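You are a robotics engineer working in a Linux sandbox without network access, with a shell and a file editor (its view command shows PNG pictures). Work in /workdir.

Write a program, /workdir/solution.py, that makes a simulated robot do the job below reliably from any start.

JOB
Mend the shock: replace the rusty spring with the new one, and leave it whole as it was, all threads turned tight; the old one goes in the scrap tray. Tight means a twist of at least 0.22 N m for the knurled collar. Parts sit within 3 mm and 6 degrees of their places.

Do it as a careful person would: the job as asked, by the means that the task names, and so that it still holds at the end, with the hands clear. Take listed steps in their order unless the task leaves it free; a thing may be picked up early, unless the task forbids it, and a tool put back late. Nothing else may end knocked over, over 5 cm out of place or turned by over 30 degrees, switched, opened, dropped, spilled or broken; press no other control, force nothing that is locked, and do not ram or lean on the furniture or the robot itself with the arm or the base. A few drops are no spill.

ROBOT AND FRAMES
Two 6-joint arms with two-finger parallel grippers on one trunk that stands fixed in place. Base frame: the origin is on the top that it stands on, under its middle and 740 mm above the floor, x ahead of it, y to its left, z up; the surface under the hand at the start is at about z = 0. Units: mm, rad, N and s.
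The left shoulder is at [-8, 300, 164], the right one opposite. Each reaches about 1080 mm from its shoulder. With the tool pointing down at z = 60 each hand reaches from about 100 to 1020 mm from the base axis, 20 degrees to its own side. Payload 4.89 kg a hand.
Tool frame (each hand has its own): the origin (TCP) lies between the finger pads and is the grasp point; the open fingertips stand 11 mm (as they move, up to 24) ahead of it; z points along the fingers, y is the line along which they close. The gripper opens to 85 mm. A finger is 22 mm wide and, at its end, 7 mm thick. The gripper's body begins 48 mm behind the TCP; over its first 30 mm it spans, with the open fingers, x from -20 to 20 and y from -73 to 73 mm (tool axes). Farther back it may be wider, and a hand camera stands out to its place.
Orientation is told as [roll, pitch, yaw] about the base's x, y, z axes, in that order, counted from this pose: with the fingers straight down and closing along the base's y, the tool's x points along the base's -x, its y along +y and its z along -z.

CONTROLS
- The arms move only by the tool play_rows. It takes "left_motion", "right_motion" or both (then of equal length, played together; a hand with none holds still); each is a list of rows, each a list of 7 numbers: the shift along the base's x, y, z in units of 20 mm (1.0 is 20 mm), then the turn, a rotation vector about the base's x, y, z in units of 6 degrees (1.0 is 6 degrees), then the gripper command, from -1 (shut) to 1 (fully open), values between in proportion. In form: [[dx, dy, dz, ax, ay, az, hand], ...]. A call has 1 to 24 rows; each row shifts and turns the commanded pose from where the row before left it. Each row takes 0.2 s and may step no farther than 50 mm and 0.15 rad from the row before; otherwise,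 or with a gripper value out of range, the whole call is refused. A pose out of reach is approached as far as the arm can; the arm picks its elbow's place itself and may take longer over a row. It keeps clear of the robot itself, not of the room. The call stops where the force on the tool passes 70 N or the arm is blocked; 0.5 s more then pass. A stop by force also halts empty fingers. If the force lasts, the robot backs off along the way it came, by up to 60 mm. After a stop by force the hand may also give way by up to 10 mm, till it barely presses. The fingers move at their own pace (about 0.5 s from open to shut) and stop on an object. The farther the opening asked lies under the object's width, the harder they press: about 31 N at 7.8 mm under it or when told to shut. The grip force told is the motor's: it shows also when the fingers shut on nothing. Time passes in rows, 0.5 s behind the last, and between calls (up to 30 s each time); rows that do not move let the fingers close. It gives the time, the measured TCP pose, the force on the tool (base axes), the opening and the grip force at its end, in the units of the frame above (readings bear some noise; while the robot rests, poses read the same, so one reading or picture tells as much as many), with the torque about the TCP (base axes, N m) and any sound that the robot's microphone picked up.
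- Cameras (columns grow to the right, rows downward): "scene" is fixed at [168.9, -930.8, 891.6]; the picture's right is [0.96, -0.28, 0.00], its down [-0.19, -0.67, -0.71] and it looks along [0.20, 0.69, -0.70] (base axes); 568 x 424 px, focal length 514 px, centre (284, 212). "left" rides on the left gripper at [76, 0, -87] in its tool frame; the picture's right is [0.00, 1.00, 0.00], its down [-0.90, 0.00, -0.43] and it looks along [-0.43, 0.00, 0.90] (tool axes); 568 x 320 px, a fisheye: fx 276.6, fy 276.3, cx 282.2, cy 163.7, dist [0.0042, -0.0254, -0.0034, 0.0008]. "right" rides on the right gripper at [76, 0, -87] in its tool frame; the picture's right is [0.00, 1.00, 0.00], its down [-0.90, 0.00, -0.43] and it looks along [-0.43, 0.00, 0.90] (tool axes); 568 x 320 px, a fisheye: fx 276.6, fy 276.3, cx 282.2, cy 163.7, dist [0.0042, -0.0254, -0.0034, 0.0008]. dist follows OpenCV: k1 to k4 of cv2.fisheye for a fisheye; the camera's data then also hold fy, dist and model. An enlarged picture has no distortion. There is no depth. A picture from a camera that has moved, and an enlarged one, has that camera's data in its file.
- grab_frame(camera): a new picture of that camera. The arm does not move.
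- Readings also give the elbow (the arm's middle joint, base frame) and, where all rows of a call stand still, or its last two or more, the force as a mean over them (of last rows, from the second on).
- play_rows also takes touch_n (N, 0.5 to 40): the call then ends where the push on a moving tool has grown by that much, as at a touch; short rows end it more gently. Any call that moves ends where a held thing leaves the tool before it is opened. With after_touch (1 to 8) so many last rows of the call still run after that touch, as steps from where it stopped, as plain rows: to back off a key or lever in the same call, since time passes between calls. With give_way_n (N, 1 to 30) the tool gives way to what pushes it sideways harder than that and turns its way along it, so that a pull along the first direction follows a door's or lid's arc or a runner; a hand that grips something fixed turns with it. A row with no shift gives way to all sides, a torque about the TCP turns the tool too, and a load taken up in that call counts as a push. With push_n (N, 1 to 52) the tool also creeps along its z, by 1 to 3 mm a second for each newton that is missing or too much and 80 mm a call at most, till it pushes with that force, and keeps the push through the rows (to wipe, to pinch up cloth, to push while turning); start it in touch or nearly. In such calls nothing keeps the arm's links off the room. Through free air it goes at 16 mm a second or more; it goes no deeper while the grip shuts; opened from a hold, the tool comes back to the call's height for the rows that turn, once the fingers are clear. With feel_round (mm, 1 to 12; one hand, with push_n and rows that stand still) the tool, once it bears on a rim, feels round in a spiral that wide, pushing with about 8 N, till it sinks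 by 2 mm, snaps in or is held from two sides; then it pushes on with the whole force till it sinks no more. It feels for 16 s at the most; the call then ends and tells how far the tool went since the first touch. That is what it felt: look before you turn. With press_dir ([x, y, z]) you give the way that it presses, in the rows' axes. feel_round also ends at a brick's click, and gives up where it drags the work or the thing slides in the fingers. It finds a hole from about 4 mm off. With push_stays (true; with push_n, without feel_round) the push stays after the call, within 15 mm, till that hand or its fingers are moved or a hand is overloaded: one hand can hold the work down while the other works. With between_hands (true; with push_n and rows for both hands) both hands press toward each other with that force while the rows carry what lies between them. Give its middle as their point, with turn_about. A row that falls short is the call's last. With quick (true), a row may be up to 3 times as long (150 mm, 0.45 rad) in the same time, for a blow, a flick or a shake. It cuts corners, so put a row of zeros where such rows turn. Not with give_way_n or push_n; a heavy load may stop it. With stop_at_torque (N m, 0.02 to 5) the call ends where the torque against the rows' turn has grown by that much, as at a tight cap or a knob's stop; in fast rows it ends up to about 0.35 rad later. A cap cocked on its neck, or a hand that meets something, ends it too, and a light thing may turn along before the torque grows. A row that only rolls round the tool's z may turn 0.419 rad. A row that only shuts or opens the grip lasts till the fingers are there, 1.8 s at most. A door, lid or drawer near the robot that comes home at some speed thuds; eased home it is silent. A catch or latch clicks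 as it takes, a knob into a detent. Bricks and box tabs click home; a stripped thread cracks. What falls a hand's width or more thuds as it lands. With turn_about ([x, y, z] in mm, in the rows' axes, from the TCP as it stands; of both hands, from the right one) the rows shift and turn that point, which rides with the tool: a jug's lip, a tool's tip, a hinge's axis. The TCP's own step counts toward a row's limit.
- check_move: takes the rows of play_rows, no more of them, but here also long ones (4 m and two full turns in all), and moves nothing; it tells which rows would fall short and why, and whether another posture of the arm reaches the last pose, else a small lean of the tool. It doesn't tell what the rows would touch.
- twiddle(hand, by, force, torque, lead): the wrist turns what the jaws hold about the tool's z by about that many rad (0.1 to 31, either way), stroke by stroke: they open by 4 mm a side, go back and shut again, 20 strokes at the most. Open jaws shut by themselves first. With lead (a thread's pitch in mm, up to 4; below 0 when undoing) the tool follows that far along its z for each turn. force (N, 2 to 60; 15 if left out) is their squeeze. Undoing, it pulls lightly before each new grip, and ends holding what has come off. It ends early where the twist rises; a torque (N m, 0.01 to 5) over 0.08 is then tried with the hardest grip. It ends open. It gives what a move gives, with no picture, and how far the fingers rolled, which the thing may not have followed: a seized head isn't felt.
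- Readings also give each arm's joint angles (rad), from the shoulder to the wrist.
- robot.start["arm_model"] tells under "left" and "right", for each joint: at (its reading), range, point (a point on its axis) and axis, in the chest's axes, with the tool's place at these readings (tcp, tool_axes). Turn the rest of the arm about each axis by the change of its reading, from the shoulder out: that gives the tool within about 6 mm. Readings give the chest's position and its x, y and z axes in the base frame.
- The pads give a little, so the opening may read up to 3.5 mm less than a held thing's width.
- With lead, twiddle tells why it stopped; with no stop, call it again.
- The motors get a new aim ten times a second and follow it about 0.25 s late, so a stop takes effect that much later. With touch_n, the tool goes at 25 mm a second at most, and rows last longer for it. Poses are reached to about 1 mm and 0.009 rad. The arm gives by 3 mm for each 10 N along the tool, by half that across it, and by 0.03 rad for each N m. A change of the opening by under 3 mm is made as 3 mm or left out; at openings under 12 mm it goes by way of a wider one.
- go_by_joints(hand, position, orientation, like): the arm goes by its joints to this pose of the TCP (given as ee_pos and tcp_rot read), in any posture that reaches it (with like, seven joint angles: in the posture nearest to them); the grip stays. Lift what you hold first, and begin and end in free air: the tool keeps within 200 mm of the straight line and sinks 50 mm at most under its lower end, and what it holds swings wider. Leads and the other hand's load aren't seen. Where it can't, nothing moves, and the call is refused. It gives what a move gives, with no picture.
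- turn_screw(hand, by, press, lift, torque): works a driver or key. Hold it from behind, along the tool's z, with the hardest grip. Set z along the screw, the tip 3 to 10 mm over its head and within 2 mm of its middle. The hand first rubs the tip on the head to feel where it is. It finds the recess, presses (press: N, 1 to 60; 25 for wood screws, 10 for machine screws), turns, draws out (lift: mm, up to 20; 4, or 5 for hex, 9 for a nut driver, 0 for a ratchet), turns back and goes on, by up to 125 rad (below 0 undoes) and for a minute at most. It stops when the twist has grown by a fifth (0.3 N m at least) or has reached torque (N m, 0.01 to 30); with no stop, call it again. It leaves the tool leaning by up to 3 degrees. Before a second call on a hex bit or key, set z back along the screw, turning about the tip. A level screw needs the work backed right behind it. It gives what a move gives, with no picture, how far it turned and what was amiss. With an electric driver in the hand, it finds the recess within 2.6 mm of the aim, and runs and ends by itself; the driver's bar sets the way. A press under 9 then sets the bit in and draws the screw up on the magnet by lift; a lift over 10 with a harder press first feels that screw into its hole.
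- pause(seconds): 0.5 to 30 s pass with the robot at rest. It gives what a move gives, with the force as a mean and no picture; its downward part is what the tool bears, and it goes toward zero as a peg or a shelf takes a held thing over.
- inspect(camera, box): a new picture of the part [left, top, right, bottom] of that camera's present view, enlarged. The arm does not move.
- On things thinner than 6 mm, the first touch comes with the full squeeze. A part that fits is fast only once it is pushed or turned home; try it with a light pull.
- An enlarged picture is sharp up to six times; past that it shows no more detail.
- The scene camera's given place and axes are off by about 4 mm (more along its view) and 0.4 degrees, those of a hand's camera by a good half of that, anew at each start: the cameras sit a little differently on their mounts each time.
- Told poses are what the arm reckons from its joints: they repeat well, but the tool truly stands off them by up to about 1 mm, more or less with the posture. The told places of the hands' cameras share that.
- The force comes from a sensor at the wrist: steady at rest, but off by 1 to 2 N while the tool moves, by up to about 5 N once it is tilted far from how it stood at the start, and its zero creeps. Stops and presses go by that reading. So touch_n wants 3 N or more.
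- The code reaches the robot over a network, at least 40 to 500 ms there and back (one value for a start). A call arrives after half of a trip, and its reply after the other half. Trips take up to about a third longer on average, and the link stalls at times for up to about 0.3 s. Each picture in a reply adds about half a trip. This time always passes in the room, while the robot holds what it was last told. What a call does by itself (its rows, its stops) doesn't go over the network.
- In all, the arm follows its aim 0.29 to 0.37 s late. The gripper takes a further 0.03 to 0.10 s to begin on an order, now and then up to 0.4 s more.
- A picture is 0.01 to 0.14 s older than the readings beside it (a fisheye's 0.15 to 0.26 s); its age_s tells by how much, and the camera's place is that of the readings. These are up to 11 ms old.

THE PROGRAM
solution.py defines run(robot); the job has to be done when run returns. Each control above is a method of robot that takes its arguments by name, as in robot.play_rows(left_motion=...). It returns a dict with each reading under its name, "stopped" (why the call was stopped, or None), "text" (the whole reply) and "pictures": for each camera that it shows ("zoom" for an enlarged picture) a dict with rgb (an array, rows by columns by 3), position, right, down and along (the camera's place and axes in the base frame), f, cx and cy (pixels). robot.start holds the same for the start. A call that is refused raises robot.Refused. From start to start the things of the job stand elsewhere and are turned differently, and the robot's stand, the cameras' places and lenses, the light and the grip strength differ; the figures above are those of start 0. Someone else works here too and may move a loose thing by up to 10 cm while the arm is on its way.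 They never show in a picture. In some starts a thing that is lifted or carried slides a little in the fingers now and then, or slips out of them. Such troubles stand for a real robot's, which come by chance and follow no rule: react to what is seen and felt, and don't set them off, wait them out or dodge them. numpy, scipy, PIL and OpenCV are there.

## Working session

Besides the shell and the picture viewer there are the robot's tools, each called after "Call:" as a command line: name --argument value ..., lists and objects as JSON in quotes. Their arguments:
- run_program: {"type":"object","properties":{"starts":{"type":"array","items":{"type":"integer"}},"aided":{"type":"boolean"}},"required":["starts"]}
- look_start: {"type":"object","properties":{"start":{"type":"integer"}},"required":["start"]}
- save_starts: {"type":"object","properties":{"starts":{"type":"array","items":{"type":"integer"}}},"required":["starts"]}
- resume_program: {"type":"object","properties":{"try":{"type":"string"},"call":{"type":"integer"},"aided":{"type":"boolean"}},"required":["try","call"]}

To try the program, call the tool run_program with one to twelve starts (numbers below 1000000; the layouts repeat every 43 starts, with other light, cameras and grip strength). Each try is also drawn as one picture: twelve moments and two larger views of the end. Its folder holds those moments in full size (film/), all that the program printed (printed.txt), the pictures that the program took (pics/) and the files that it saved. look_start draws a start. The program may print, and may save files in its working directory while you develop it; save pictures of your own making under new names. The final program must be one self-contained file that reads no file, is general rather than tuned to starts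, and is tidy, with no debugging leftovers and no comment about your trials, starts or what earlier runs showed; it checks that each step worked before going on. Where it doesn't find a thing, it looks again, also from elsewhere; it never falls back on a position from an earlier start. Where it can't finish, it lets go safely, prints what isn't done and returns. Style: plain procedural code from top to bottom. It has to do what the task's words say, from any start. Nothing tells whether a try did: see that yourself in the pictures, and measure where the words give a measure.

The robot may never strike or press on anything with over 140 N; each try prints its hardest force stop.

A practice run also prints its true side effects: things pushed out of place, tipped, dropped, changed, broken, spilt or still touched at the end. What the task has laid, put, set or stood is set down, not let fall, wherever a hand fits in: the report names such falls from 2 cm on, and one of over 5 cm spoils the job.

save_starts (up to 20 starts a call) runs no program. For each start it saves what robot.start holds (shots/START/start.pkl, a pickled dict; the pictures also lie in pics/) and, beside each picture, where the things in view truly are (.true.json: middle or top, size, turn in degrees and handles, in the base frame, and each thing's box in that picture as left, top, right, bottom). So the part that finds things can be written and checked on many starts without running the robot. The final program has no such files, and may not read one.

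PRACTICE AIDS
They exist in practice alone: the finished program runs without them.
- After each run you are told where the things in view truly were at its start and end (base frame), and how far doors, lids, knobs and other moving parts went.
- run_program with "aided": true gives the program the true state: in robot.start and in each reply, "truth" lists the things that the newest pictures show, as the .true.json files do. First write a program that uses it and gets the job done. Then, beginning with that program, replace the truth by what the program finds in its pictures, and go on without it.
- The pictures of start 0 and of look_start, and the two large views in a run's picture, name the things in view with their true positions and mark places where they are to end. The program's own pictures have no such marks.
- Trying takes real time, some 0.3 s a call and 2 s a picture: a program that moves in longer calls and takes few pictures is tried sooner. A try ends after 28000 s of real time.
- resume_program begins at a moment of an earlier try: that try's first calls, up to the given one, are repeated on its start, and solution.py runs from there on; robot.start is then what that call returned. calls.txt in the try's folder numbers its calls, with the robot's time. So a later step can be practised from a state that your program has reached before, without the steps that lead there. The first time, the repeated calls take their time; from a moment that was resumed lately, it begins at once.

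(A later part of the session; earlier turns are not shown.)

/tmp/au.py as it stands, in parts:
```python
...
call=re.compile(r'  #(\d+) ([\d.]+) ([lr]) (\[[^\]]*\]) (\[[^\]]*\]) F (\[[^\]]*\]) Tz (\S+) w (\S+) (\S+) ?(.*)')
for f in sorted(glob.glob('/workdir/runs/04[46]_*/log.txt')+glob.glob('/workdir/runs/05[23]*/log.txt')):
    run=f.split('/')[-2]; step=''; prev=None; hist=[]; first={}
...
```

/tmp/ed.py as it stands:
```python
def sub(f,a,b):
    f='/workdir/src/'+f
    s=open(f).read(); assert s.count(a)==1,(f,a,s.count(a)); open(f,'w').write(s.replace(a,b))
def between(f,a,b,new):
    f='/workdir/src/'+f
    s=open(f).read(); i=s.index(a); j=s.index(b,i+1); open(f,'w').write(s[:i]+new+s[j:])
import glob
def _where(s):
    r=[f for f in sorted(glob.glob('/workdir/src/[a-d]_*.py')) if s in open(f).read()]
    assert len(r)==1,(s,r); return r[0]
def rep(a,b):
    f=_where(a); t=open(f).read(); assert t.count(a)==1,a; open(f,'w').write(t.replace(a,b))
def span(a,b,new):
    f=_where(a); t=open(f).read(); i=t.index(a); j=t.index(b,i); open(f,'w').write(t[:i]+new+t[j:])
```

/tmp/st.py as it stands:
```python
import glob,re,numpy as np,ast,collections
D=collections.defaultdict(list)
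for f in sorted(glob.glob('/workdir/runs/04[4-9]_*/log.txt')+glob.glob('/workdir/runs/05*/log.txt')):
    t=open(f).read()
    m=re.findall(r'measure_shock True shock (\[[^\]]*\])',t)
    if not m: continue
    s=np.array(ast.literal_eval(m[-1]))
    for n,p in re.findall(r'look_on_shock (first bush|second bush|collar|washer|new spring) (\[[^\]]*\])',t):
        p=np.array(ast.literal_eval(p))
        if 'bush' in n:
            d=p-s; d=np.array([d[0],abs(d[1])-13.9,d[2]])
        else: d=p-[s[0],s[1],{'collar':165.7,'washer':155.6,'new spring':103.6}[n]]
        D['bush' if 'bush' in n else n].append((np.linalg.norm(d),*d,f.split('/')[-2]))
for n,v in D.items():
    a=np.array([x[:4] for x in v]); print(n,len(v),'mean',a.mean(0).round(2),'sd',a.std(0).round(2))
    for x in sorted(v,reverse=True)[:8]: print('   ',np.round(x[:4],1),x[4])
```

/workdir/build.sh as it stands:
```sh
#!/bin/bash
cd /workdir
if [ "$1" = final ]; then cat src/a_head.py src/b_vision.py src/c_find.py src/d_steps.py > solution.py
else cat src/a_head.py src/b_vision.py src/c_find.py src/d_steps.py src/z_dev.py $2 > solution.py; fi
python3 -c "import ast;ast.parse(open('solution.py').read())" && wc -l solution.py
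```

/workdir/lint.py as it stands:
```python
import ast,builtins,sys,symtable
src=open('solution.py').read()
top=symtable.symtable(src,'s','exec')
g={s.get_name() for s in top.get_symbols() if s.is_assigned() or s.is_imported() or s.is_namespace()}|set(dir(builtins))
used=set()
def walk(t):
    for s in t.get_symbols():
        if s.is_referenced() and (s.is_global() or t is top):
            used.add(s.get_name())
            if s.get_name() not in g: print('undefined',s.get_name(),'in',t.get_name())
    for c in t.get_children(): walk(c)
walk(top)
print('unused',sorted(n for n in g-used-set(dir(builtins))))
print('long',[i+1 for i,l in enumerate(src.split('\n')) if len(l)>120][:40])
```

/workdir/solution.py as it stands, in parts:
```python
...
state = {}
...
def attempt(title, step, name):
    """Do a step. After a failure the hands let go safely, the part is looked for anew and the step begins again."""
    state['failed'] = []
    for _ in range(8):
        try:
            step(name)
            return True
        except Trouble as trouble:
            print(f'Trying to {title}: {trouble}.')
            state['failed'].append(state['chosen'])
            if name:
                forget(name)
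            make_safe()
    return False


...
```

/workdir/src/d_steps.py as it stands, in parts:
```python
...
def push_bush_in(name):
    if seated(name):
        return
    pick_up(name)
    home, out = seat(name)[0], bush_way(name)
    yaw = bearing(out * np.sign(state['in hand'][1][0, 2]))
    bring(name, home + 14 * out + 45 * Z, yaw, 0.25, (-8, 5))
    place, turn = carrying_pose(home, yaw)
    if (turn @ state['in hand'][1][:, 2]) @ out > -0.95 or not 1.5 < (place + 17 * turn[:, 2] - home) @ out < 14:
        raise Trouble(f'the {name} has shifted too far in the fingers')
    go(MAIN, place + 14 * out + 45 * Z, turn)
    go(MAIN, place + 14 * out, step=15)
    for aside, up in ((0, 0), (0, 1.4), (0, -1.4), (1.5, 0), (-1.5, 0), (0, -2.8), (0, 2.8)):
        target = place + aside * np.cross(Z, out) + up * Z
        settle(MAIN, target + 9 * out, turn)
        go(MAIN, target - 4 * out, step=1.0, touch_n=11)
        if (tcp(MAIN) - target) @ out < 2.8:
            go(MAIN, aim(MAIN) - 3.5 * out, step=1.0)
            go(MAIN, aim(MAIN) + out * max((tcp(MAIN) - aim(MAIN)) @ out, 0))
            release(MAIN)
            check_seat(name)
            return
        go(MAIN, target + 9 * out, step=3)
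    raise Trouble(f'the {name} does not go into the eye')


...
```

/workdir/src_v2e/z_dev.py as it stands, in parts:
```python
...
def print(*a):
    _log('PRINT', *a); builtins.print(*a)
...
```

View /tmp/m.png

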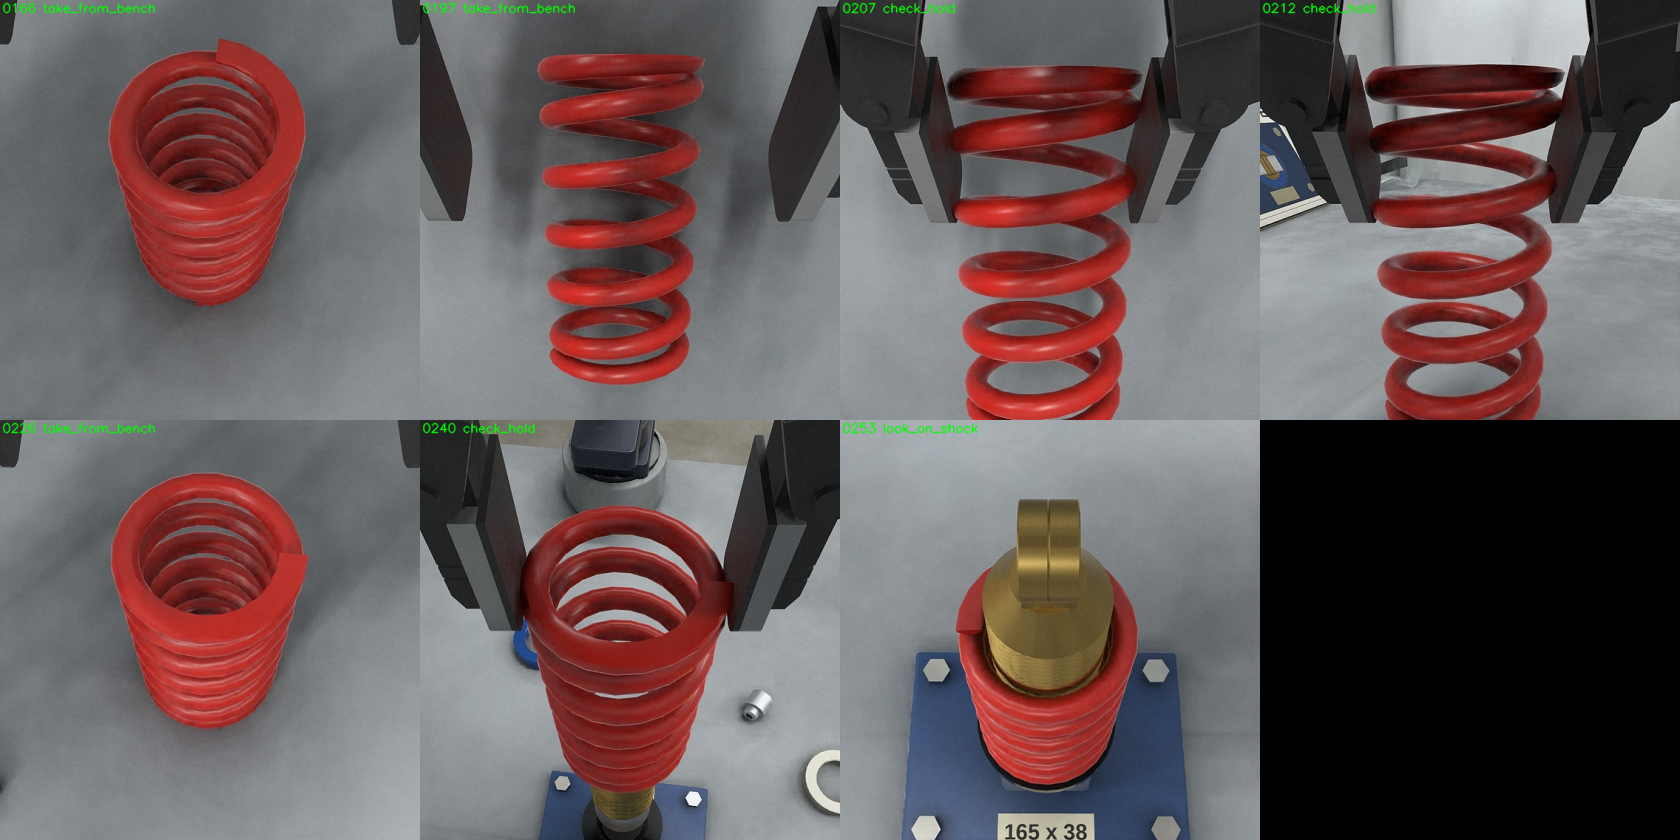

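```bash
cd /workdir; sed -i "s#runs/04\[46\]_\*/log.txt')+glob.glob('/workdir/runs/05\[23\]\*#runs/055_*/log.txt')+glob.glob('/workdir/runs/none*#" /tmp/au.py; python3 /tmp/au.py | tail -2 | cut -c1-200; sed -i "s#runs/04\[4-9\]_\*/log.txt')+glob.glob('/workdir/runs/05\*#runs/055_*/log.txt')+glob.glob('/workdir/runs/none*#" /tmp/st.py; python3 /tmp/st.py | grep -A3 "^bush"; python3 - <<'E'
exec(open('/tmp/ed.py').read())
rep("""    state['failed'] = []
    for _ in range(8):""","""    state['failed'] = []
    for _ in range(12):""")
E
./build.sh final && python3 lint.py; cp solution.py final_v3.py.bak; md5sum solution.py
```

```text
touches: push in the first bush Counter({1: 11, 3: 1}) [(3, '055_start337')]
touches: push in the second bush Counter({1: 7, 3: 4, 2: 1}) [(3, '055_start337'), (3, '055_start338'), (3, '055_start343'), (3, '055_start344'), (2, '055_start347')]
bush 24 mean [ 1.67 -0.07  1.67  0.  ] sd [0.33 0.11 0.33 0.01]
    [ 2.1 -0.   2.1  0. ] 055_start342
    [2.1 0.1 2.1 0. ] 055_start346
    [ 2.  -0.1  2.   0. ] 055_start340
1744 solution.py
unused ['run']
long []
3b8901b4e5be3d286c7bc0f33dfd88d5  solution.py
```

Call:
run_program --starts '[349,350,351,352,353,354,355,356,357,358,359,360]'

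```text
start 349: the program ran to its end; ended at 619 s after 367 calls; force stops 0; side effects: none; picture: runs/057_start349/film.png
truly, at the start (base frame, mm): new spring middle [492.0, -147.0, 48.0], turned -57.0 degrees; nylon washer middle [350.0, -50.0, 155.0], turned -90.0 degrees; knurled collar middle [350.0, -50.0, 166.0], turned -90.0 degrees; eye bush middle [350.0, -39.0, 195.0], turned 90.0 degrees; eye bush middle [350.0, -61.0, 195.0], turned 90.0 degrees; rusty spring middle [350.0, -50.0, 104.0], turned -90.0 degrees; shock scrap top [430.0, 230.0, 4.0], turned -90.0 degrees; leaflet middle [671.0, -200.0, 133.0], turned -94.0 degrees; scrap tray middle [430.0, 230.0, 18.0], turned -90.0 degrees
truly, at the end (base frame, mm): new spring middle [349.0, -50.0, 104.0], turned -90.0 degrees; nylon washer middle [349.0, -50.0, 155.0], turned -97.0 degrees; knurled collar middle [350.0, -50.0, 166.0], turned -99.0 degrees; eye bush middle [350.0, -39.0, 195.0], turned 180.0 degrees; eye bush middle [350.0, -61.0, 195.0], turned 0.0 degrees; rusty spring middle [431.0, 229.0, 52.0], turned -105.0 degrees; shock scrap top [430.0, 230.0, 4.0], turned -90.0 degrees
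The shock is mended and the rusty spring is in the scrap tray.

start 350: the program ran to its end; ended at 775 s after 447 calls; force stops 0; side effects: none; picture: runs/057_start350/film.png
truly, at the start (base frame, mm): new spring middle [270.0, 112.0, 48.0], turned 41.0 degrees; nylon washer middle [350.0, 150.0, 155.0], turned -90.0 degrees; knurled collar middle [350.0, 150.0, 166.0], turned -90.0 degrees; eye bush middle [350.0, 161.0, 195.0], turned 90.0 degrees; eye bush middle [350.0, 139.0, 195.0], turned 90.0 degrees; rusty spring middle [350.0, 150.0, 104.0], turned -90.0 degrees; shock scrap top [430.0, 430.0, 4.0], turned -90.0 degrees; leaflet middle [641.0, -83.0, 133.0], turned -74.0 degrees; scrap tray middle [430.0, 430.0, 18.0], turned -90.0 degrees
truly, at the end (base frame, mm): new spring middle [350.0, 150.0, 104.0], turned -90.0 degrees; nylon washer middle [350.0, 150.0, 155.0], turned -90.0 degrees; knurled collar middle [350.0, 150.0, 166.0], turned -171.0 degrees; eye bush middle [350.0, 161.0, 195.0], turned 180.0 degrees; eye bush middle [350.0, 139.0, 195.0], turned 0.0 degrees; rusty spring middle [427.0, 430.0, 52.0], turned -75.0 degrees; shock scrap top [430.0, 430.0, 4.0], turned -90.0 degrees
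Trying to fit the new spring: the new spring has shifted too far in the fingers.
Trying to push in the second bush: the fingers missed the second bush.
The shock is mended and the rusty spring is in the scrap tray.

start 351: the program ran to its end; ended at 829 s after 473 calls; force stops 0; side effects: none; picture: runs/057_start351/film.png
truly, at the start (base frame, mm): new spring middle [365.0, -274.0, 48.0], turned 94.0 degrees; nylon washer middle [350.0, -50.0, 155.0], turned -90.0 degrees; knurled collar middle [350.0, -50.0, 166.0], turned -90.0 degrees; eye bush middle [350.0, -39.0, 195.0], turned 90.0 degrees; eye bush middle [350.0, -61.0, 195.0], turned 90.0 degrees; rusty spring middle [350.0, -50.0, 104.0], turned -90.0 degrees; shock scrap top [430.0, 230.0, 4.0], turned -90.0 degrees; leaflet middle [677.0, -260.0, 133.0], turned -70.0 degrees; scrap tray middle [430.0, 230.0, 18.0], turned -90.0 degrees
truly, at the end (base frame, mm): new spring middle [349.0, -50.0, 104.0], turned -90.0 degrees; nylon washer middle [350.0, -50.0, 155.0], turned -90.0 degrees; knurled collar middle [350.0, -50.0, 166.0], turned -170.0 degrees; eye bush middle [350.0, -39.0, 195.0], turned 0.0 degrees; eye bush middle [350.0, -61.0, 195.0], turned 180.0 degrees; rusty spring middle [431.0, 233.0, 52.0], turned -104.0 degrees; shock scrap top [430.0, 230.0, 4.0], turned -90.0 degrees
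Trying to fit the new spring: the fingers missed the new spring.
Trying to fit the new spring: the new spring slipped out of the fingers.
Trying to fit the new spring: the new spring is no longer where it was.
The shock is mended and the rusty spring is in the scrap tray.

start 352: the program ran to its end; ended at 674 s after 376 calls; force stops 0; side effects: none; picture: runs/057_start352/film.png
truly, at the start (base frame, mm): new spring middle [438.0, -147.0, 48.0], turned -139.0 degrees; nylon washer middle [350.0, -150.0, 155.0], turned -90.0 degrees; knurled collar middle [350.0, -150.0, 166.0], turned -90.0 degrees; eye bush middle [350.0, -139.0, 195.0], turned 90.0 degrees; eye bush middle [350.0, -161.0, 195.0], turned 90.0 degrees; rusty spring middle [350.0, -150.0, 104.0], turned -90.0 degrees; shock scrap top [430.0, 130.0, 4.0], turned -90.0 degrees; leaflet middle [731.0, -289.0, 133.0], turned -97.0 degrees
truly, at the end (base frame, mm): new spring middle [350.0, -150.0, 104.0], turned -89.0 degrees; nylon washer middle [350.0, -150.0, 155.0], turned -90.0 degrees; knurled collar middle [350.0, -150.0, 166.0], turned 179.0 degrees; eye bush middle [350.0, -139.0, 195.0], turned 180.0 degrees; eye bush middle [350.0, -161.0, 195.0], turned 0.0 degrees; rusty spring middle [431.0, 131.0, 52.0], turned -105.0 degrees; shock scrap top [430.0, 130.0, 4.0], turned -90.0 degrees
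The shock is mended and the rusty spring is in the scrap tray.

start 353: the program ran to its end; ended at 701 s after 385 calls; force stops 0; side effects: none; picture: runs/057_start353/film.png
truly, at the start (base frame, mm): new spring middle [436.0, -143.0, 48.0], turned 2.0 degrees; nylon washer middle [350.0, 50.0, 155.0], turned -90.0 degrees; knurled collar middle [350.0, 50.0, 166.0], turned -90.0 degrees; eye bush middle [350.0, 61.0, 195.0], turned 90.0 degrees; eye bush middle [350.0, 39.0, 195.0], turned 90.0 degrees; rusty spring middle [350.0, 50.0, 104.0], turned -90.0 degrees; shock scrap top [430.0, 330.0, 4.0], turned -90.0 degrees; leaflet middle [666.0, -228.0, 133.0], turned -89.0 degrees
truly, at the end (base frame, mm): new spring middle [350.0, 49.0, 104.0], turned -91.0 degrees; nylon washer middle [350.0, 49.0, 155.0], turned -72.0 degrees; knurled collar middle [350.0, 50.0, 166.0], turned -167.0 degrees; eye bush middle [350.0, 61.0, 195.0], turned 180.0 degrees; eye bush middle [350.0, 39.0, 195.0], turned 180.0 degrees; rusty spring middle [432.0, 329.0, 52.0], turned -90.0 degrees; shock scrap top [430.0, 330.0, 4.0], turned -90.0 degrees
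Trying to lift off the washer: the washer slipped out of the fingers.
The shock is mended and the rusty spring is in the scrap tray.

start 354: the program ran to its end; ended at 679 s after 372 calls; force stops 0; side effects: none; picture: runs/057_start354/film.png
truly, at the start (base frame, mm): new spring middle [476.0, -164.0, 48.0], turned -67.0 degrees; nylon washer middle [350.0, -50.0, 155.0], turned -90.0 degrees; knurled collar middle [350.0, -50.0, 166.0], turned -90.0 degrees; eye bush middle [350.0, -39.0, 195.0], turned 90.0 degrees; eye bush middle [350.0, -61.0, 195.0], turned 90.0 degrees; rusty spring middle [350.0, -50.0, 104.0], turned -90.0 degrees; shock scrap top [430.0, 230.0, 4.0], turned -90.0 degrees; leaflet middle [722.0, -266.0, 133.0], turned -98.0 degrees; scrap tray middle [430.0, 230.0, 18.0], turned -90.0 degrees
truly, at the end (base frame, mm): new spring middle [350.0, -50.0, 104.0], turned -89.0 degrees; nylon washer middle [350.0, -51.0, 155.0], turned -81.0 degrees; knurled collar middle [350.0, -50.0, 166.0], turned -154.0 degrees; eye bush middle [350.0, -39.0, 195.0], turned 0.0 degrees; eye bush middle [350.0, -61.0, 195.0], turned 180.0 degrees; rusty spring middle [431.0, 227.0, 52.0], turned -105.0 degrees; shock scrap top [430.0, 230.0, 4.0], turned -90.0 degrees
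The shock is mended and the rusty spring is in the scrap tray.

start 355: the program ran to its end; ended at 753 s after 377 calls; force stops 0; side effects: none; picture: runs/057_start355/film.png
truly, at the start (base frame, mm): new spring middle [195.0, 125.0, 48.0], turned -81.0 degrees; nylon washer middle [350.0, 150.0, 155.0], turned -90.0 degrees; knurled collar middle [350.0, 150.0, 166.0], turned -90.0 degrees; eye bush middle [350.0, 161.0, 195.0], turned 90.0 degrees; eye bush middle [350.0, 139.0, 195.0], turned 90.0 degrees; rusty spring middle [350.0, 150.0, 104.0], turned -90.0 degrees; shock scrap top [430.0, 430.0, 4.0], turned -90.0 degrees; leaflet middle [695.0, -67.0, 133.0], turned -72.0 degrees
truly, at the end (base frame, mm): new spring middle [349.0, 149.0, 104.0], turned -90.0 degrees; nylon washer middle [350.0, 150.0, 155.0], turned -90.0 degrees; knurled collar middle [350.0, 150.0, 166.0], turned -158.0 degrees; eye bush middle [350.0, 161.0, 195.0], turned 180.0 degrees; eye bush middle [350.0, 139.0, 195.0], turned 179.0 degrees; rusty spring middle [432.0, 431.0, 52.0], turned -75.0 degrees; shock scrap top [430.0, 430.0, 4.0], turned -90.0 degrees
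The shock is mended and the rusty spring is in the scrap tray.

start 356: the program ran to its end; ended at 662 s after 393 calls; force stops 0; side effects: none; picture: runs/057_start356/film.png
truly, at the start (base frame, mm): new spring middle [213.0, -148.0, 48.0], turned 75.0 degrees; nylon washer middle [250.0, -50.0, 155.0], turned -90.0 degrees; knurled collar middle [250.0, -50.0, 166.0], turned -90.0 degrees; eye bush middle [250.0, -39.0, 195.0], turned 90.0 degrees; eye bush middle [250.0, -61.0, 195.0], turned 90.0 degrees; rusty spring middle [250.0, -50.0, 104.0], turned -90.0 degrees; shock scrap top [330.0, 230.0, 4.0], turned -90.0 degrees; leaflet middle [532.0, -303.0, 133.0], turned -102.0 degrees; scrap tray middle [330.0, 230.0, 18.0], turned -90.0 degrees
truly, at the end (base frame, mm): new spring middle [250.0, -50.0, 104.0], turned -90.0 degrees; nylon washer middle [250.0, -50.0, 155.0], turned -90.0 degrees; knurled collar middle [250.0, -50.0, 166.0], turned 179.0 degrees; eye bush middle [250.0, -39.0, 195.0], turned 0.0 degrees; eye bush middle [250.0, -61.0, 195.0], turned 0.0 degrees; rusty spring middle [330.0, 231.0, 52.0], turned -105.0 degrees; shock scrap top [330.0, 230.0, 4.0], turned -90.0 degrees; scrap tray middle [330.0, 230.0, 18.0], turned -90.0 degrees
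The shock is mended and the rusty spring is in the scrap tray.

start 357: the program ran to its end; ended at 882 s after 442 calls; force stops 0; side effects: none; picture: runs/057_start357/film.png
truly, at the start (base frame, mm): new spring middle [303.0, -272.0, 48.0], turned 6.0 degrees; nylon washer middle [350.0, -150.0, 155.0], turned -90.0 degrees; knurled collar middle [350.0, -150.0, 166.0], turned -90.0 degrees; eye bush middle [350.0, -139.0, 195.0], turned 90.0 degrees; eye bush middle [350.0, -161.0, 195.0], turned 90.0 degrees; rusty spring middle [350.0, -150.0, 104.0], turned -90.0 degrees; shock scrap top [430.0, 130.0, 4.0], turned -90.0 degrees; leaflet middle [589.0, -289.0, 133.0], turned -96.0 degrees; scrap tray middle [430.0, 130.0, 18.0], turned -90.0 degrees
truly, at the end (base frame, mm): new spring middle [350.0, -150.0, 104.0], turned 92.0 degrees; nylon washer middle [349.0, -150.0, 155.0], turned -83.0 degrees; knurled collar middle [350.0, -150.0, 166.0], turned 152.0 degrees; eye bush middle [350.0, -139.0, 195.0], turned 180.0 degrees; eye bush middle [350.0, -161.0, 195.0], turned 180.0 degrees; rusty spring middle [432.0, 130.0, 52.0], turned -105.0 degrees; shock scrap top [430.0, 130.0, 4.0], turned -90.0 degrees
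Trying to fit the new spring: the new spring slipped out of the fingers.
The shock is mended and the rusty spring is in the scrap tray.

start 358: the program ran to its end; ended at 732 s after 378 calls; force stops 0; side effects: none; picture: runs/057_start358/film.png
truly, at the start (base frame, mm): new spring middle [255.0, -86.0, 48.0], turned -42.0 degrees; nylon washer middle [250.0, 50.0, 155.0], turned -90.0 degrees; knurled collar middle [250.0, 50.0, 166.0], turned -90.0 degrees; eye bush middle [250.0, 61.0, 195.0], turned 90.0 degrees; eye bush middle [250.0, 39.0, 195.0], turned 90.0 degrees; rusty spring middle [250.0, 50.0, 104.0], turned -90.0 degrees; shock scrap top [330.0, 330.0, 4.0], turned -90.0 degrees; leaflet middle [489.0, -159.0, 133.0], turned -96.0 degrees; scrap tray middle [330.0, 330.0, 18.0], turned -90.0 degrees
truly, at the end (base frame, mm): new spring middle [250.0, 50.0, 104.0], turned -93.0 degrees; nylon washer middle [250.0, 50.0, 155.0], turned -90.0 degrees; knurled collar middle [250.0, 50.0, 166.0], turned -168.0 degrees; eye bush middle [250.0, 61.0, 195.0], turned 0.0 degrees; eye bush middle [250.0, 39.0, 195.0], turned 180.0 degrees; rusty spring middle [332.0, 330.0, 52.0], turned -75.0 degrees; shock scrap top [330.0, 330.0, 4.0], turned -90.0 degrees; scrap tray middle [330.0, 330.0, 18.0], turned -90.0 degrees
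The shock is mended and the rusty spring is in the scrap tray.

start 359: the program ran to its end; ended at 715 s after 380 calls; force stops 0; side effects: none; picture: runs/057_start359/film.png
truly, at the start (base frame, mm): new spring middle [153.0, -61.0, 48.0], turned 12.0 degrees; nylon washer middle [300.0, 0.0, 155.0], turned -90.0 degrees; knurled collar middle [300.0, 0.0, 166.0], turned -90.0 degrees; eye bush middle [300.0, 11.0, 195.0], turned 90.0 degrees; eye bush middle [300.0, -11.0, 195.0], turned 90.0 degrees; rusty spring middle [300.0, 0.0, 104.0], turned -90.0 degrees; shock scrap top [380.0, 280.0, 4.0], turned -90.0 degrees; scrap tray middle [380.0, 280.0, 18.0], turned -90.0 degrees; leaflet middle [565.0, -257.0, 133.0], turned -81.0 degrees
truly, at the end (base frame, mm): new spring middle [300.0, 0.0, 104.0], turned -90.0 degrees; nylon washer middle [300.0, -1.0, 155.0], turned -90.0 degrees; knurled collar middle [300.0, 0.0, 166.0], turned -168.0 degrees; eye bush middle [300.0, 11.0, 195.0], turned 180.0 degrees; eye bush middle [300.0, -11.0, 195.0], turned 0.0 degrees; rusty spring middle [380.0, 278.0, 52.0], turned -90.0 degrees; shock scrap top [380.0, 280.0, 4.0], turned -90.0 degrees; scrap tray middle [380.0, 280.0, 18.0], turned -90.0 degrees
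The shock is mended and the rusty spring is in the scrap tray.

start 360: the program ran to its end; ended at 670 s after 373 calls; force stops 0; side effects: none; picture: runs/057_start360/film.png
truly, at the start (base frame, mm): new spring middle [257.0, -161.0, 48.0], turned 70.0 degrees; nylon washer middle [350.0, -150.0, 155.0], turned -90.0 degrees; knurled collar middle [350.0, -150.0, 166.0], turned -90.0 degrees; eye bush middle [350.0, -139.0, 195.0], turned 90.0 degrees; eye bush middle [350.0, -161.0, 195.0], turned 90.0 degrees; rusty spring middle [350.0, -150.0, 104.0], turned -90.0 degrees; shock scrap top [430.0, 130.0, 4.0], turned -90.0 degrees; scrap tray middle [430.0, 130.0, 18.0], turned -90.0 degrees; leaflet middle [657.0, -313.0, 133.0], turned -108.0 degrees
truly, at the end (base frame, mm): new spring middle [350.0, -150.0, 104.0], turned -89.0 degrees; nylon washer middle [350.0, -150.0, 155.0], turned -90.0 degrees; knurled collar middle [350.0, -150.0, 166.0], turned -153.0 degrees; eye bush middle [350.0, -139.0, 195.0], turned 0.0 degrees; eye bush middle [350.0, -161.0, 195.0], turned 180.0 degrees; rusty spring middle [431.0, 131.0, 52.0], turned -105.0 degrees; shock scrap top [430.0, 130.0, 4.0], turned -90.0 degrees
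The shock is mended and the rusty spring is in the scrap tray.
```

```bash
cd /workdir; md5sum solution.py final_v3.py.bak; grep -n -A3 -B2 twiddle runs/057_start349/calls.txt; grep twiddle runs/057_start357/calls.txt; cat > solution.py <<'E'
import numpy as np
def run(robot):
    def show(tag, r):
        print(tag, 'yaw %.3f' % r['left_tcp_rot'][2], 'z', r['left_ee_pos'][2], 'Tz', r['left_wrist_torque'][2], 'w', r['left_grip_width'], r['left_finger_force'], r['stopped'] or '')
    show('start', robot.start)
    show('shut', robot.play_rows(left_motion=[[0, 0, 0, 0, 0, 0, -1]]))
    for i in range(10):
        r = robot.play_rows(left_motion=[[0, 0, 0, 0, 0, -0.15, -1]] + [[0, 0, 0, 0, 0, 0, -1]] * 3)
        show('turn %d' % i, r)
        if abs(r['left_wrist_torque'][2]) > 0.3: break
    show('open', robot.play_rows(left_motion=[[0, 0, 0, 0, 0, 0, 0.7]]))
    robot.play_rows(left_motion=[[0, 0, 2, 0, 0, 0, 0.7]] * 2)
    robot.grab_frame(camera='left')
E
```

```text
3b8901b4e5be3d286c7bc0f33dfd88d5  solution.py
3b8901b4e5be3d286c7bc0f33dfd88d5  final_v3.py.bak
287-287 494.5 s play_rows
288-288 495.4 s play_rows
289:289 508.0 s twiddle
290-290 509.6 s play_rows
291-291 510.7 s play_rows
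292-292 510.8 s inspect
364 752.6 s twiddle
```

Call:
resume_program --try "057_start349" --call 289 --aided true

```text
start 349: the program ran to its end; ended at 514 s after 5 calls; force stops 0; side effects: none; picture: runs/058_start349/film.png
truly, at the start (base frame, mm): new spring middle [492.0, -147.0, 48.0], turned -57.0 degrees; nylon washer middle [350.0, -50.0, 155.0], turned -90.0 degrees; knurled collar middle [350.0, -50.0, 166.0], turned -90.0 degrees; eye bush middle [350.0, -39.0, 195.0], turned 90.0 degrees; eye bush middle [350.0, -61.0, 195.0], turned 90.0 degrees; rusty spring middle [350.0, -50.0, 104.0], turned -90.0 degrees; shock scrap top [430.0, 230.0, 4.0], turned -90.0 degrees; leaflet middle [671.0, -200.0, 133.0], turned -94.0 degrees; scrap tray middle [430.0, 230.0, 18.0], turned -90.0 degrees
truly, at the end (base frame, mm): new spring middle [349.0, -50.0, 104.0], turned -90.0 degrees; nylon washer middle [349.0, -50.0, 155.0], turned -97.0 degrees; knurled collar middle [350.0, -50.0, 166.0], turned -99.0 degrees; eye bush middle [211.0, -111.0, 10.0], turned -150.0 degrees; eye bush middle [483.0, 29.0, 10.0], turned -120.0 degrees; rusty spring middle [431.0, 229.0, 52.0], turned -105.0 degrees; shock scrap top [430.0, 230.0, 4.0], turned -90.0 degrees; scrap tray middle [430.0, 230.0, 18.0], turned -90.0 degrees; leaflet middle [671.0, -200.0, 133.0], turned -94.0 degrees
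start yaw 0.171 z 184.1 Tz -0.02 w 74.0 0.1 the twist at the wrist rose to the torque asked for
shut yaw 0.170 z 184.4 Tz -0.02 w 48.4 26.5 
turn 0 yaw 0.161 z 184.3 Tz 0.42 w 48.4 26.5 
open yaw 0.152 z 184.2 Tz 0.0 w 72.8 0.0
```

```bash
cd /workdir; python3 - <<'E'
exec(open('/tmp/ed.py').read())
rep("((0, 0), (0, 1.4), (0, -1.4), (1.5, 0), (-1.5, 0), (0, -2.8), (0, 2.8))","((0, -0.5), (0, 0.9), (0, -1.9), (1.5, -0.5), (-1.5, -0.5), (0, -3.2), (0, 2.2))")
E
./build.sh final && python3 lint.py; cp solution.py final_v4.py.bak; md5sum solution.py; diff final_v3.py.bak solution.py
```

```text
1744 solution.py
unused ['run']
long []
55848cf54c77e5cd75e87551f7208013  solution.py
1644c1644
<     for aside, up in ((0, 0), (0, 1.4), (0, -1.4), (1.5, 0), (-1.5, 0), (0, -2.8), (0, 2.8)):
---
>     for aside, up in ((0, -0.5), (0, 0.9), (0, -1.9), (1.5, -0.5), (-1.5, -0.5), (0, -3.2), (0, 2.2)):
```

Call:
run_program --starts '[361,362,363,364,365,366,367,368,369,370,371,372]'

```text
start 361: the program ran to its end; ended at 638 s after 371 calls; force stops 0; side effects: none; picture: runs/059_start361/film.png
truly, at the start (base frame, mm): new spring middle [493.0, -125.0, 48.0], turned -158.0 degrees; nylon washer middle [350.0, -50.0, 155.0], turned -90.0 degrees; knurled collar middle [350.0, -50.0, 166.0], turned -90.0 degrees; eye bush middle [350.0, -39.0, 195.0], turned 90.0 degrees; eye bush middle [350.0, -61.0, 195.0], turned 90.0 degrees; rusty spring middle [350.0, -50.0, 104.0], turned -90.0 degrees; shock scrap top [430.0, 230.0, 4.0], turned -90.0 degrees; leaflet middle [692.0, -211.0, 133.0], turned -93.0 degrees; scrap tray middle [430.0, 230.0, 18.0], turned -90.0 degrees
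truly, at the end (base frame, mm): new spring middle [349.0, -50.0, 104.0], turned -95.0 degrees; nylon washer middle [350.0, -50.0, 155.0], turned -90.0 degrees; knurled collar middle [350.0, -50.0, 166.0], turned -168.0 degrees; eye bush middle [350.0, -39.0, 195.0], turned 0.0 degrees; eye bush middle [350.0, -61.0, 195.0], turned 180.0 degrees; rusty spring middle [433.0, 230.0, 52.0], turned -105.0 degrees; shock scrap top [430.0, 230.0, 4.0], turned -90.0 degrees
The shock is mended and the rusty spring is in the scrap tray.

start 362: the program ran to its end; ended at 832 s after 406 calls; force stops 0; side effects: none; picture: runs/059_start362/film.png
truly, at the start (base frame, mm): new spring middle [267.0, -91.0, 48.0], turned 108.0 degrees; nylon washer middle [350.0, 0.0, 155.0], turned -90.0 degrees; knurled collar middle [350.0, 0.0, 166.0], turned -90.0 degrees; eye bush middle [350.0, 11.0, 195.0], turned 90.0 degrees; eye bush middle [350.0, -11.0, 195.0], turned 90.0 degrees; rusty spring middle [350.0, 0.0, 104.0], turned -90.0 degrees; shock scrap top [430.0, 280.0, 4.0], turned -90.0 degrees; leaflet middle [641.0, -163.0, 133.0], turned -97.0 degrees
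truly, at the end (base frame, mm): new spring middle [350.0, 0.0, 104.0], turned -92.0 degrees; nylon washer middle [350.0, 1.0, 155.0], turned -74.0 degrees; knurled collar middle [350.0, 0.0, 166.0], turned -150.0 degrees; eye bush middle [350.0, 11.0, 195.0], turned 0.0 degrees; eye bush middle [350.0, -11.0, 195.0], turned 180.0 degrees; rusty spring middle [432.0, 279.0, 52.0], turned -90.0 degrees
Trying to fit the new spring: the new spring slipped out of the fingers.
The shock is mended and the rusty spring is in the scrap tray.

start 363: the program ran to its end; ended at 661 s after 370 calls; force stops 0; side effects: none; picture: runs/059_start363/film.png
truly, at the start (base frame, mm): new spring middle [194.0, -213.0, 48.0], turned 79.0 degrees; nylon washer middle [350.0, -150.0, 155.0], turned -90.0 degrees; knurled collar middle [350.0, -150.0, 166.0], turned -90.0 degrees; eye bush middle [350.0, -139.0, 195.0], turned 90.0 degrees; eye bush middle [350.0, -161.0, 195.0], turned 90.0 degrees; rusty spring middle [350.0, -150.0, 104.0], turned -90.0 degrees; shock scrap top [430.0, 130.0, 4.0], turned -90.0 degrees; leaflet middle [585.0, -412.0, 133.0], turned -111.0 degrees; scrap tray middle [430.0, 130.0, 18.0], turned -90.0 degrees; safety goggles middle [750.0, -780.0, 37.0], turned -110.0 degrees
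truly, at the end (base frame, mm): new spring middle [350.0, -150.0, 104.0], turned -90.0 degrees; nylon washer middle [349.0, -150.0, 155.0], turned -90.0 degrees; knurled collar middle [350.0, -150.0, 166.0], turned -159.0 degrees; eye bush middle [350.0, -139.0, 195.0], turned 180.0 degrees; eye bush middle [350.0, -161.0, 195.0], turned 0.0 degrees; rusty spring middle [431.0, 132.0, 52.0], turned -101.0 degrees; shock scrap top [430.0, 130.0, 4.0], turned -90.0 degrees
The shock is mended and the rusty spring is in the scrap tray.

start 364: the program ran to its end; ended at 677 s after 385 calls; force stops 0; side effects: none; picture: runs/059_start364/film.png
truly, at the start (base frame, mm): new spring middle [429.0, -183.0, 48.0], turned 162.0 degrees; nylon washer middle [350.0, -50.0, 155.0], turned -90.0 degrees; knurled collar middle [350.0, -50.0, 166.0], turned -90.0 degrees; eye bush middle [350.0, -39.0, 195.0], turned 90.0 degrees; eye bush middle [350.0, -61.0, 195.0], turned 90.0 degrees; rusty spring middle [350.0, -50.0, 104.0], turned -90.0 degrees; shock scrap top [430.0, 230.0, 4.0], turned -90.0 degrees; leaflet middle [648.0, -205.0, 133.0], turned -74.0 degrees
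truly, at the end (base frame, mm): new spring middle [350.0, -50.0, 104.0], turned -91.0 degrees; nylon washer middle [350.0, -50.0, 155.0], turned -90.0 degrees; knurled collar middle [350.0, -50.0, 166.0], turned -175.0 degrees; eye bush middle [350.0, -39.0, 195.0], turned 0.0 degrees; eye bush middle [350.0, -61.0, 195.0], turned 0.0 degrees; rusty spring middle [432.0, 230.0, 52.0], turned -105.0 degrees
Trying to take off the collar: the collar slipped out of the fingers.
While making safe: the left hand was stopped: stopped in row 3 (left hand): the held thing left the tool; the commanded pose is now the measured one.
The shock is mended and the rusty spring is in the scrap tray.

start 365: the program ran to its end; ended at 864 s after 465 calls; force stops 0; side effects: none; picture: runs/059_start365/film.png
truly, at the start (base frame, mm): new spring middle [359.0, -64.0, 48.0], turned 94.0 degrees; nylon washer middle [350.0, -150.0, 155.0], turned -90.0 degrees; knurled collar middle [350.0, -150.0, 166.0], turned -90.0 degrees; eye bush middle [350.0, -139.0, 195.0], turned 90.0 degrees; eye bush middle [350.0, -161.0, 195.0], turned 90.0 degrees; rusty spring middle [350.0, -150.0, 104.0], turned -90.0 degrees; shock scrap top [430.0, 130.0, 4.0], turned -90.0 degrees; leaflet middle [620.0, -392.0, 133.0], turned -85.0 degrees; safety goggles middle [750.0, -780.0, 37.0], turned -110.0 degrees
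truly, at the end (base frame, mm): new spring middle [350.0, -151.0, 104.0], turned -91.0 degrees; nylon washer middle [349.0, -150.0, 155.0], turned -108.0 degrees; knurled collar middle [350.0, -150.0, 166.0], turned 112.0 degrees; eye bush middle [350.0, -139.0, 195.0], turned 180.0 degrees; eye bush middle [350.0, -161.0, 195.0], turned 0.0 degrees; rusty spring middle [430.0, 130.0, 52.0], turned -100.0 degrees; shock scrap top [430.0, 130.0, 4.0], turned -90.0 degrees
Trying to fit the washer: the fingers missed the washer.
Trying to screw the collar tight: the collar slipped out of the fingers.
The shock is mended and the rusty spring is in the scrap tray.

start 366: the program ran to its end; ended at 772 s after 437 calls; force stops 0; side effects: none; picture: runs/059_start366/film.png
truly, at the start (base frame, mm): new spring middle [238.0, -382.0, 48.0], turned 147.0 degrees; nylon washer middle [350.0, -150.0, 155.0], turned -90.0 degrees; knurled collar middle [350.0, -150.0, 166.0], turned -90.0 degrees; eye bush middle [350.0, -139.0, 195.0], turned 90.0 degrees; eye bush middle [350.0, -161.0, 195.0], turned 90.0 degrees; rusty spring middle [350.0, -150.0, 104.0], turned -90.0 degrees; shock scrap top [430.0, 130.0, 4.0], turned -90.0 degrees; leaflet middle [741.0, -281.0, 133.0], turned -91.0 degrees; scrap tray middle [430.0, 130.0, 18.0], turned -90.0 degrees
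truly, at the end (base frame, mm): new spring middle [350.0, -150.0, 104.0], turned -92.0 degrees; nylon washer middle [350.0, -150.0, 155.0], turned -90.0 degrees; knurled collar middle [350.0, -150.0, 166.0], turned -151.0 degrees; eye bush middle [350.0, -139.0, 195.0], turned 0.0 degrees; eye bush middle [350.0, -161.0, 195.0], turned 0.0 degrees; rusty spring middle [432.0, 130.0, 52.0], turned -105.0 degrees; shock scrap top [430.0, 130.0, 4.0], turned -90.0 degrees
Trying to screw the collar tight: the fingers missed the collar.
The shock is mended and the rusty spring is in the scrap tray.

start 367: the program ran to its end; ended at 752 s after 380 calls; force stops 0; side effects: none; picture: runs/059_start367/film.png
truly, at the start (base frame, mm): new spring middle [159.0, -107.0, 48.0], turned -56.0 degrees; nylon washer middle [250.0, -50.0, 155.0], turned -90.0 degrees; knurled collar middle [250.0, -50.0, 166.0], turned -90.0 degrees; eye bush middle [250.0, -39.0, 195.0], turned 90.0 degrees; eye bush middle [250.0, -61.0, 195.0], turned 90.0 degrees; rusty spring middle [250.0, -50.0, 104.0], turned -90.0 degrees; shock scrap top [330.0, 230.0, 4.0], turned -90.0 degrees; leaflet middle [550.0, -186.0, 133.0], turned -88.0 degrees
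truly, at the end (base frame, mm): new spring middle [250.0, -50.0, 104.0], turned -90.0 degrees; nylon washer middle [250.0, -50.0, 155.0], turned -90.0 degrees; knurled collar middle [250.0, -50.0, 166.0], turned -161.0 degrees; eye bush middle [250.0, -39.0, 195.0], turned 180.0 degrees; eye bush middle [250.0, -61.0, 195.0], turned 180.0 degrees; rusty spring middle [329.0, 230.0, 52.0], turned -105.0 degrees; shock scrap top [330.0, 230.0, 4.0], turned -90.0 degrees; scrap tray middle [330.0, 230.0, 18.0], turned -90.0 degrees
The shock is mended and the rusty spring is in the scrap tray.

start 368: the program ran to its end; ended at 678 s after 378 calls; force stops 0; side effects: none; picture: runs/059_start368/film.png
truly, at the start (base frame, mm): new spring middle [405.0, 60.0, 48.0], turned -42.0 degrees; nylon washer middle [350.0, 150.0, 155.0], turned -90.0 degrees; knurled collar middle [350.0, 150.0, 166.0], turned -90.0 degrees; eye bush middle [350.0, 161.0, 195.0], turned 90.0 degrees; eye bush middle [350.0, 139.0, 195.0], turned 90.0 degrees; rusty spring middle [350.0, 150.0, 104.0], turned -90.0 degrees; shock scrap top [430.0, 430.0, 4.0], turned -90.0 degrees; leaflet middle [733.0, -28.0, 133.0], turned -84.0 degrees
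truly, at the end (base frame, mm): new spring middle [350.0, 150.0, 104.0], turned -91.0 degrees; nylon washer middle [350.0, 151.0, 155.0], turned -103.0 degrees; knurled collar middle [350.0, 150.0, 166.0], turned 176.0 degrees; eye bush middle [350.0, 161.0, 195.0], turned 180.0 degrees; eye bush middle [350.0, 139.0, 195.0], turned 0.0 degrees; rusty spring middle [432.0, 430.0, 52.0], turned -75.0 degrees; shock scrap top [430.0, 430.0, 4.0], turned -90.0 degrees
The shock is mended and the rusty spring is in the scrap tray.

start 369: the program ran to its end; ended at 758 s after 380 calls; force stops 0; side effects: none; picture: runs/059_start369/film.png
truly, at the start (base frame, mm): new spring middle [289.0, -266.0, 48.0], turned -37.0 degrees; nylon washer middle [250.0, -50.0, 155.0], turned -90.0 degrees; knurled collar middle [250.0, -50.0, 166.0], turned -90.0 degrees; eye bush middle [250.0, -39.0, 195.0], turned 90.0 degrees; eye bush middle [250.0, -61.0, 195.0], turned 90.0 degrees; rusty spring middle [250.0, -50.0, 104.0], turned -90.0 degrees; shock scrap top [330.0, 230.0, 4.0], turned -90.0 degrees; leaflet middle [532.0, -322.0, 133.0], turned -73.0 degrees; scrap tray middle [330.0, 230.0, 18.0], turned -90.0 degrees
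truly, at the end (base frame, mm): new spring middle [250.0, -50.0, 104.0], turned -89.0 degrees; nylon washer middle [250.0, -50.0, 155.0], turned -91.0 degrees; knurled collar middle [250.0, -50.0, 166.0], turned 177.0 degrees; eye bush middle [250.0, -39.0, 195.0], turned 180.0 degrees; eye bush middle [250.0, -61.0, 195.0], turned 180.0 degrees; rusty spring middle [332.0, 231.0, 52.0], turned -105.0 degrees; shock scrap top [330.0, 230.0, 4.0], turned -90.0 degrees; scrap tray middle [330.0, 230.0, 18.0], turned -90.0 degrees
The shock is mended and the rusty spring is in the scrap tray.

start 370: the program ran to its end; ended at 729 s after 375 calls; force stops 0; side effects: none; picture: runs/059_start370/film.png
truly, at the start (base frame, mm): new spring middle [395.0, 282.0, 48.0], turned -175.0 degrees; nylon washer middle [350.0, 150.0, 155.0], turned -90.0 degrees; knurled collar middle [350.0, 150.0, 166.0], turned -90.0 degrees; eye bush middle [350.0, 161.0, 195.0], turned 90.0 degrees; eye bush middle [350.0, 139.0, 195.0], turned 90.0 degrees; rusty spring middle [350.0, 150.0, 104.0], turned -90.0 degrees; shock scrap top [430.0, 430.0, 4.0], turned -90.0 degrees; scrap tray middle [430.0, 430.0, 18.0], turned -90.0 degrees
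truly, at the end (base frame, mm): new spring middle [349.0, 150.0, 104.0], turned -88.0 degrees; nylon washer middle [350.0, 149.0, 155.0], turned -90.0 degrees; knurled collar middle [350.0, 150.0, 166.0], turned -164.0 degrees; eye bush middle [350.0, 161.0, 195.0], turned 180.0 degrees; eye bush middle [350.0, 139.0, 195.0], turned 0.0 degrees; rusty spring middle [432.0, 430.0, 52.0], turned -61.0 degrees; shock scrap top [430.0, 430.0, 4.0], turned -90.0 degrees
The shock is mended and the rusty spring is in the scrap tray.

start 371: the program ran to its end; ended at 791 s after 450 calls; force stops 0; side effects: none; picture: runs/059_start371/film.png
truly, at the start (base frame, mm): new spring middle [197.0, -306.0, 48.0], turned 166.0 degrees; nylon washer middle [200.0, -100.0, 155.0], turned -90.0 degrees; knurled collar middle [200.0, -100.0, 166.0], turned -90.0 degrees; eye bush middle [200.0, -89.0, 195.0], turned 90.0 degrees; eye bush middle [200.0, -111.0, 195.0], turned 90.0 degrees; rusty spring middle [200.0, -100.0, 104.0], turned -90.0 degrees; shock scrap top [280.0, 180.0, 4.0], turned -90.0 degrees; leaflet middle [507.0, -251.0, 133.0], turned -80.0 degrees
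truly, at the end (base frame, mm): new spring middle [199.0, -100.0, 104.0], turned -97.0 degrees; nylon washer middle [200.0, -100.0, 155.0], turned -44.0 degrees; knurled collar middle [200.0, -100.0, 166.0], turned 143.0 degrees; eye bush middle [200.0, -89.0, 195.0], turned 180.0 degrees; eye bush middle [200.0, -111.0, 195.0], turned 0.0 degrees; rusty spring middle [282.0, 181.0, 52.0], turned -105.0 degrees; shock scrap top [280.0, 180.0, 4.0], turned -90.0 degrees
Trying to screw the collar tight: the collar slipped out of the fingers.
Trying to screw the collar tight: the collar slipped out of the fingers.
The shock is mended and the rusty spring is in the scrap tray.

start 372: the program ran to its end; ended at 668 s after 377 calls; force stops 0; side effects: none; picture: runs/059_start372/film.png
truly, at the start (base frame, mm): new spring middle [404.0, -264.0, 48.0], turned 167.0 degrees; nylon washer middle [250.0, -50.0, 155.0], turned -90.0 degrees; knurled collar middle [250.0, -50.0, 166.0], turned -90.0 degrees; eye bush middle [250.0, -39.0, 195.0], turned 90.0 degrees; eye bush middle [250.0, -61.0, 195.0], turned 90.0 degrees; rusty spring middle [250.0, -50.0, 104.0], turned -90.0 degrees; shock scrap top [330.0, 230.0, 4.0], turned -90.0 degrees; leaflet middle [650.0, -211.0, 133.0], turned -90.0 degrees; scrap tray middle [330.0, 230.0, 18.0], turned -90.0 degrees
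truly, at the end (base frame, mm): new spring middle [250.0, -50.0, 104.0], turned -91.0 degrees; nylon washer middle [250.0, -50.0, 155.0], turned -89.0 degrees; knurled collar middle [250.0, -50.0, 166.0], turned -177.0 degrees; eye bush middle [250.0, -39.0, 195.0], turned 0.0 degrees; eye bush middle [250.0, -61.0, 195.0], turned 180.0 degrees; rusty spring middle [332.0, 230.0, 52.0], turned -105.0 degrees; shock scrap top [330.0, 230.0, 4.0], turned -90.0 degrees; scrap tray middle [330.0, 230.0, 18.0], turned -90.0 degrees
The shock is mended and the rusty spring is in the scrap tray.
```

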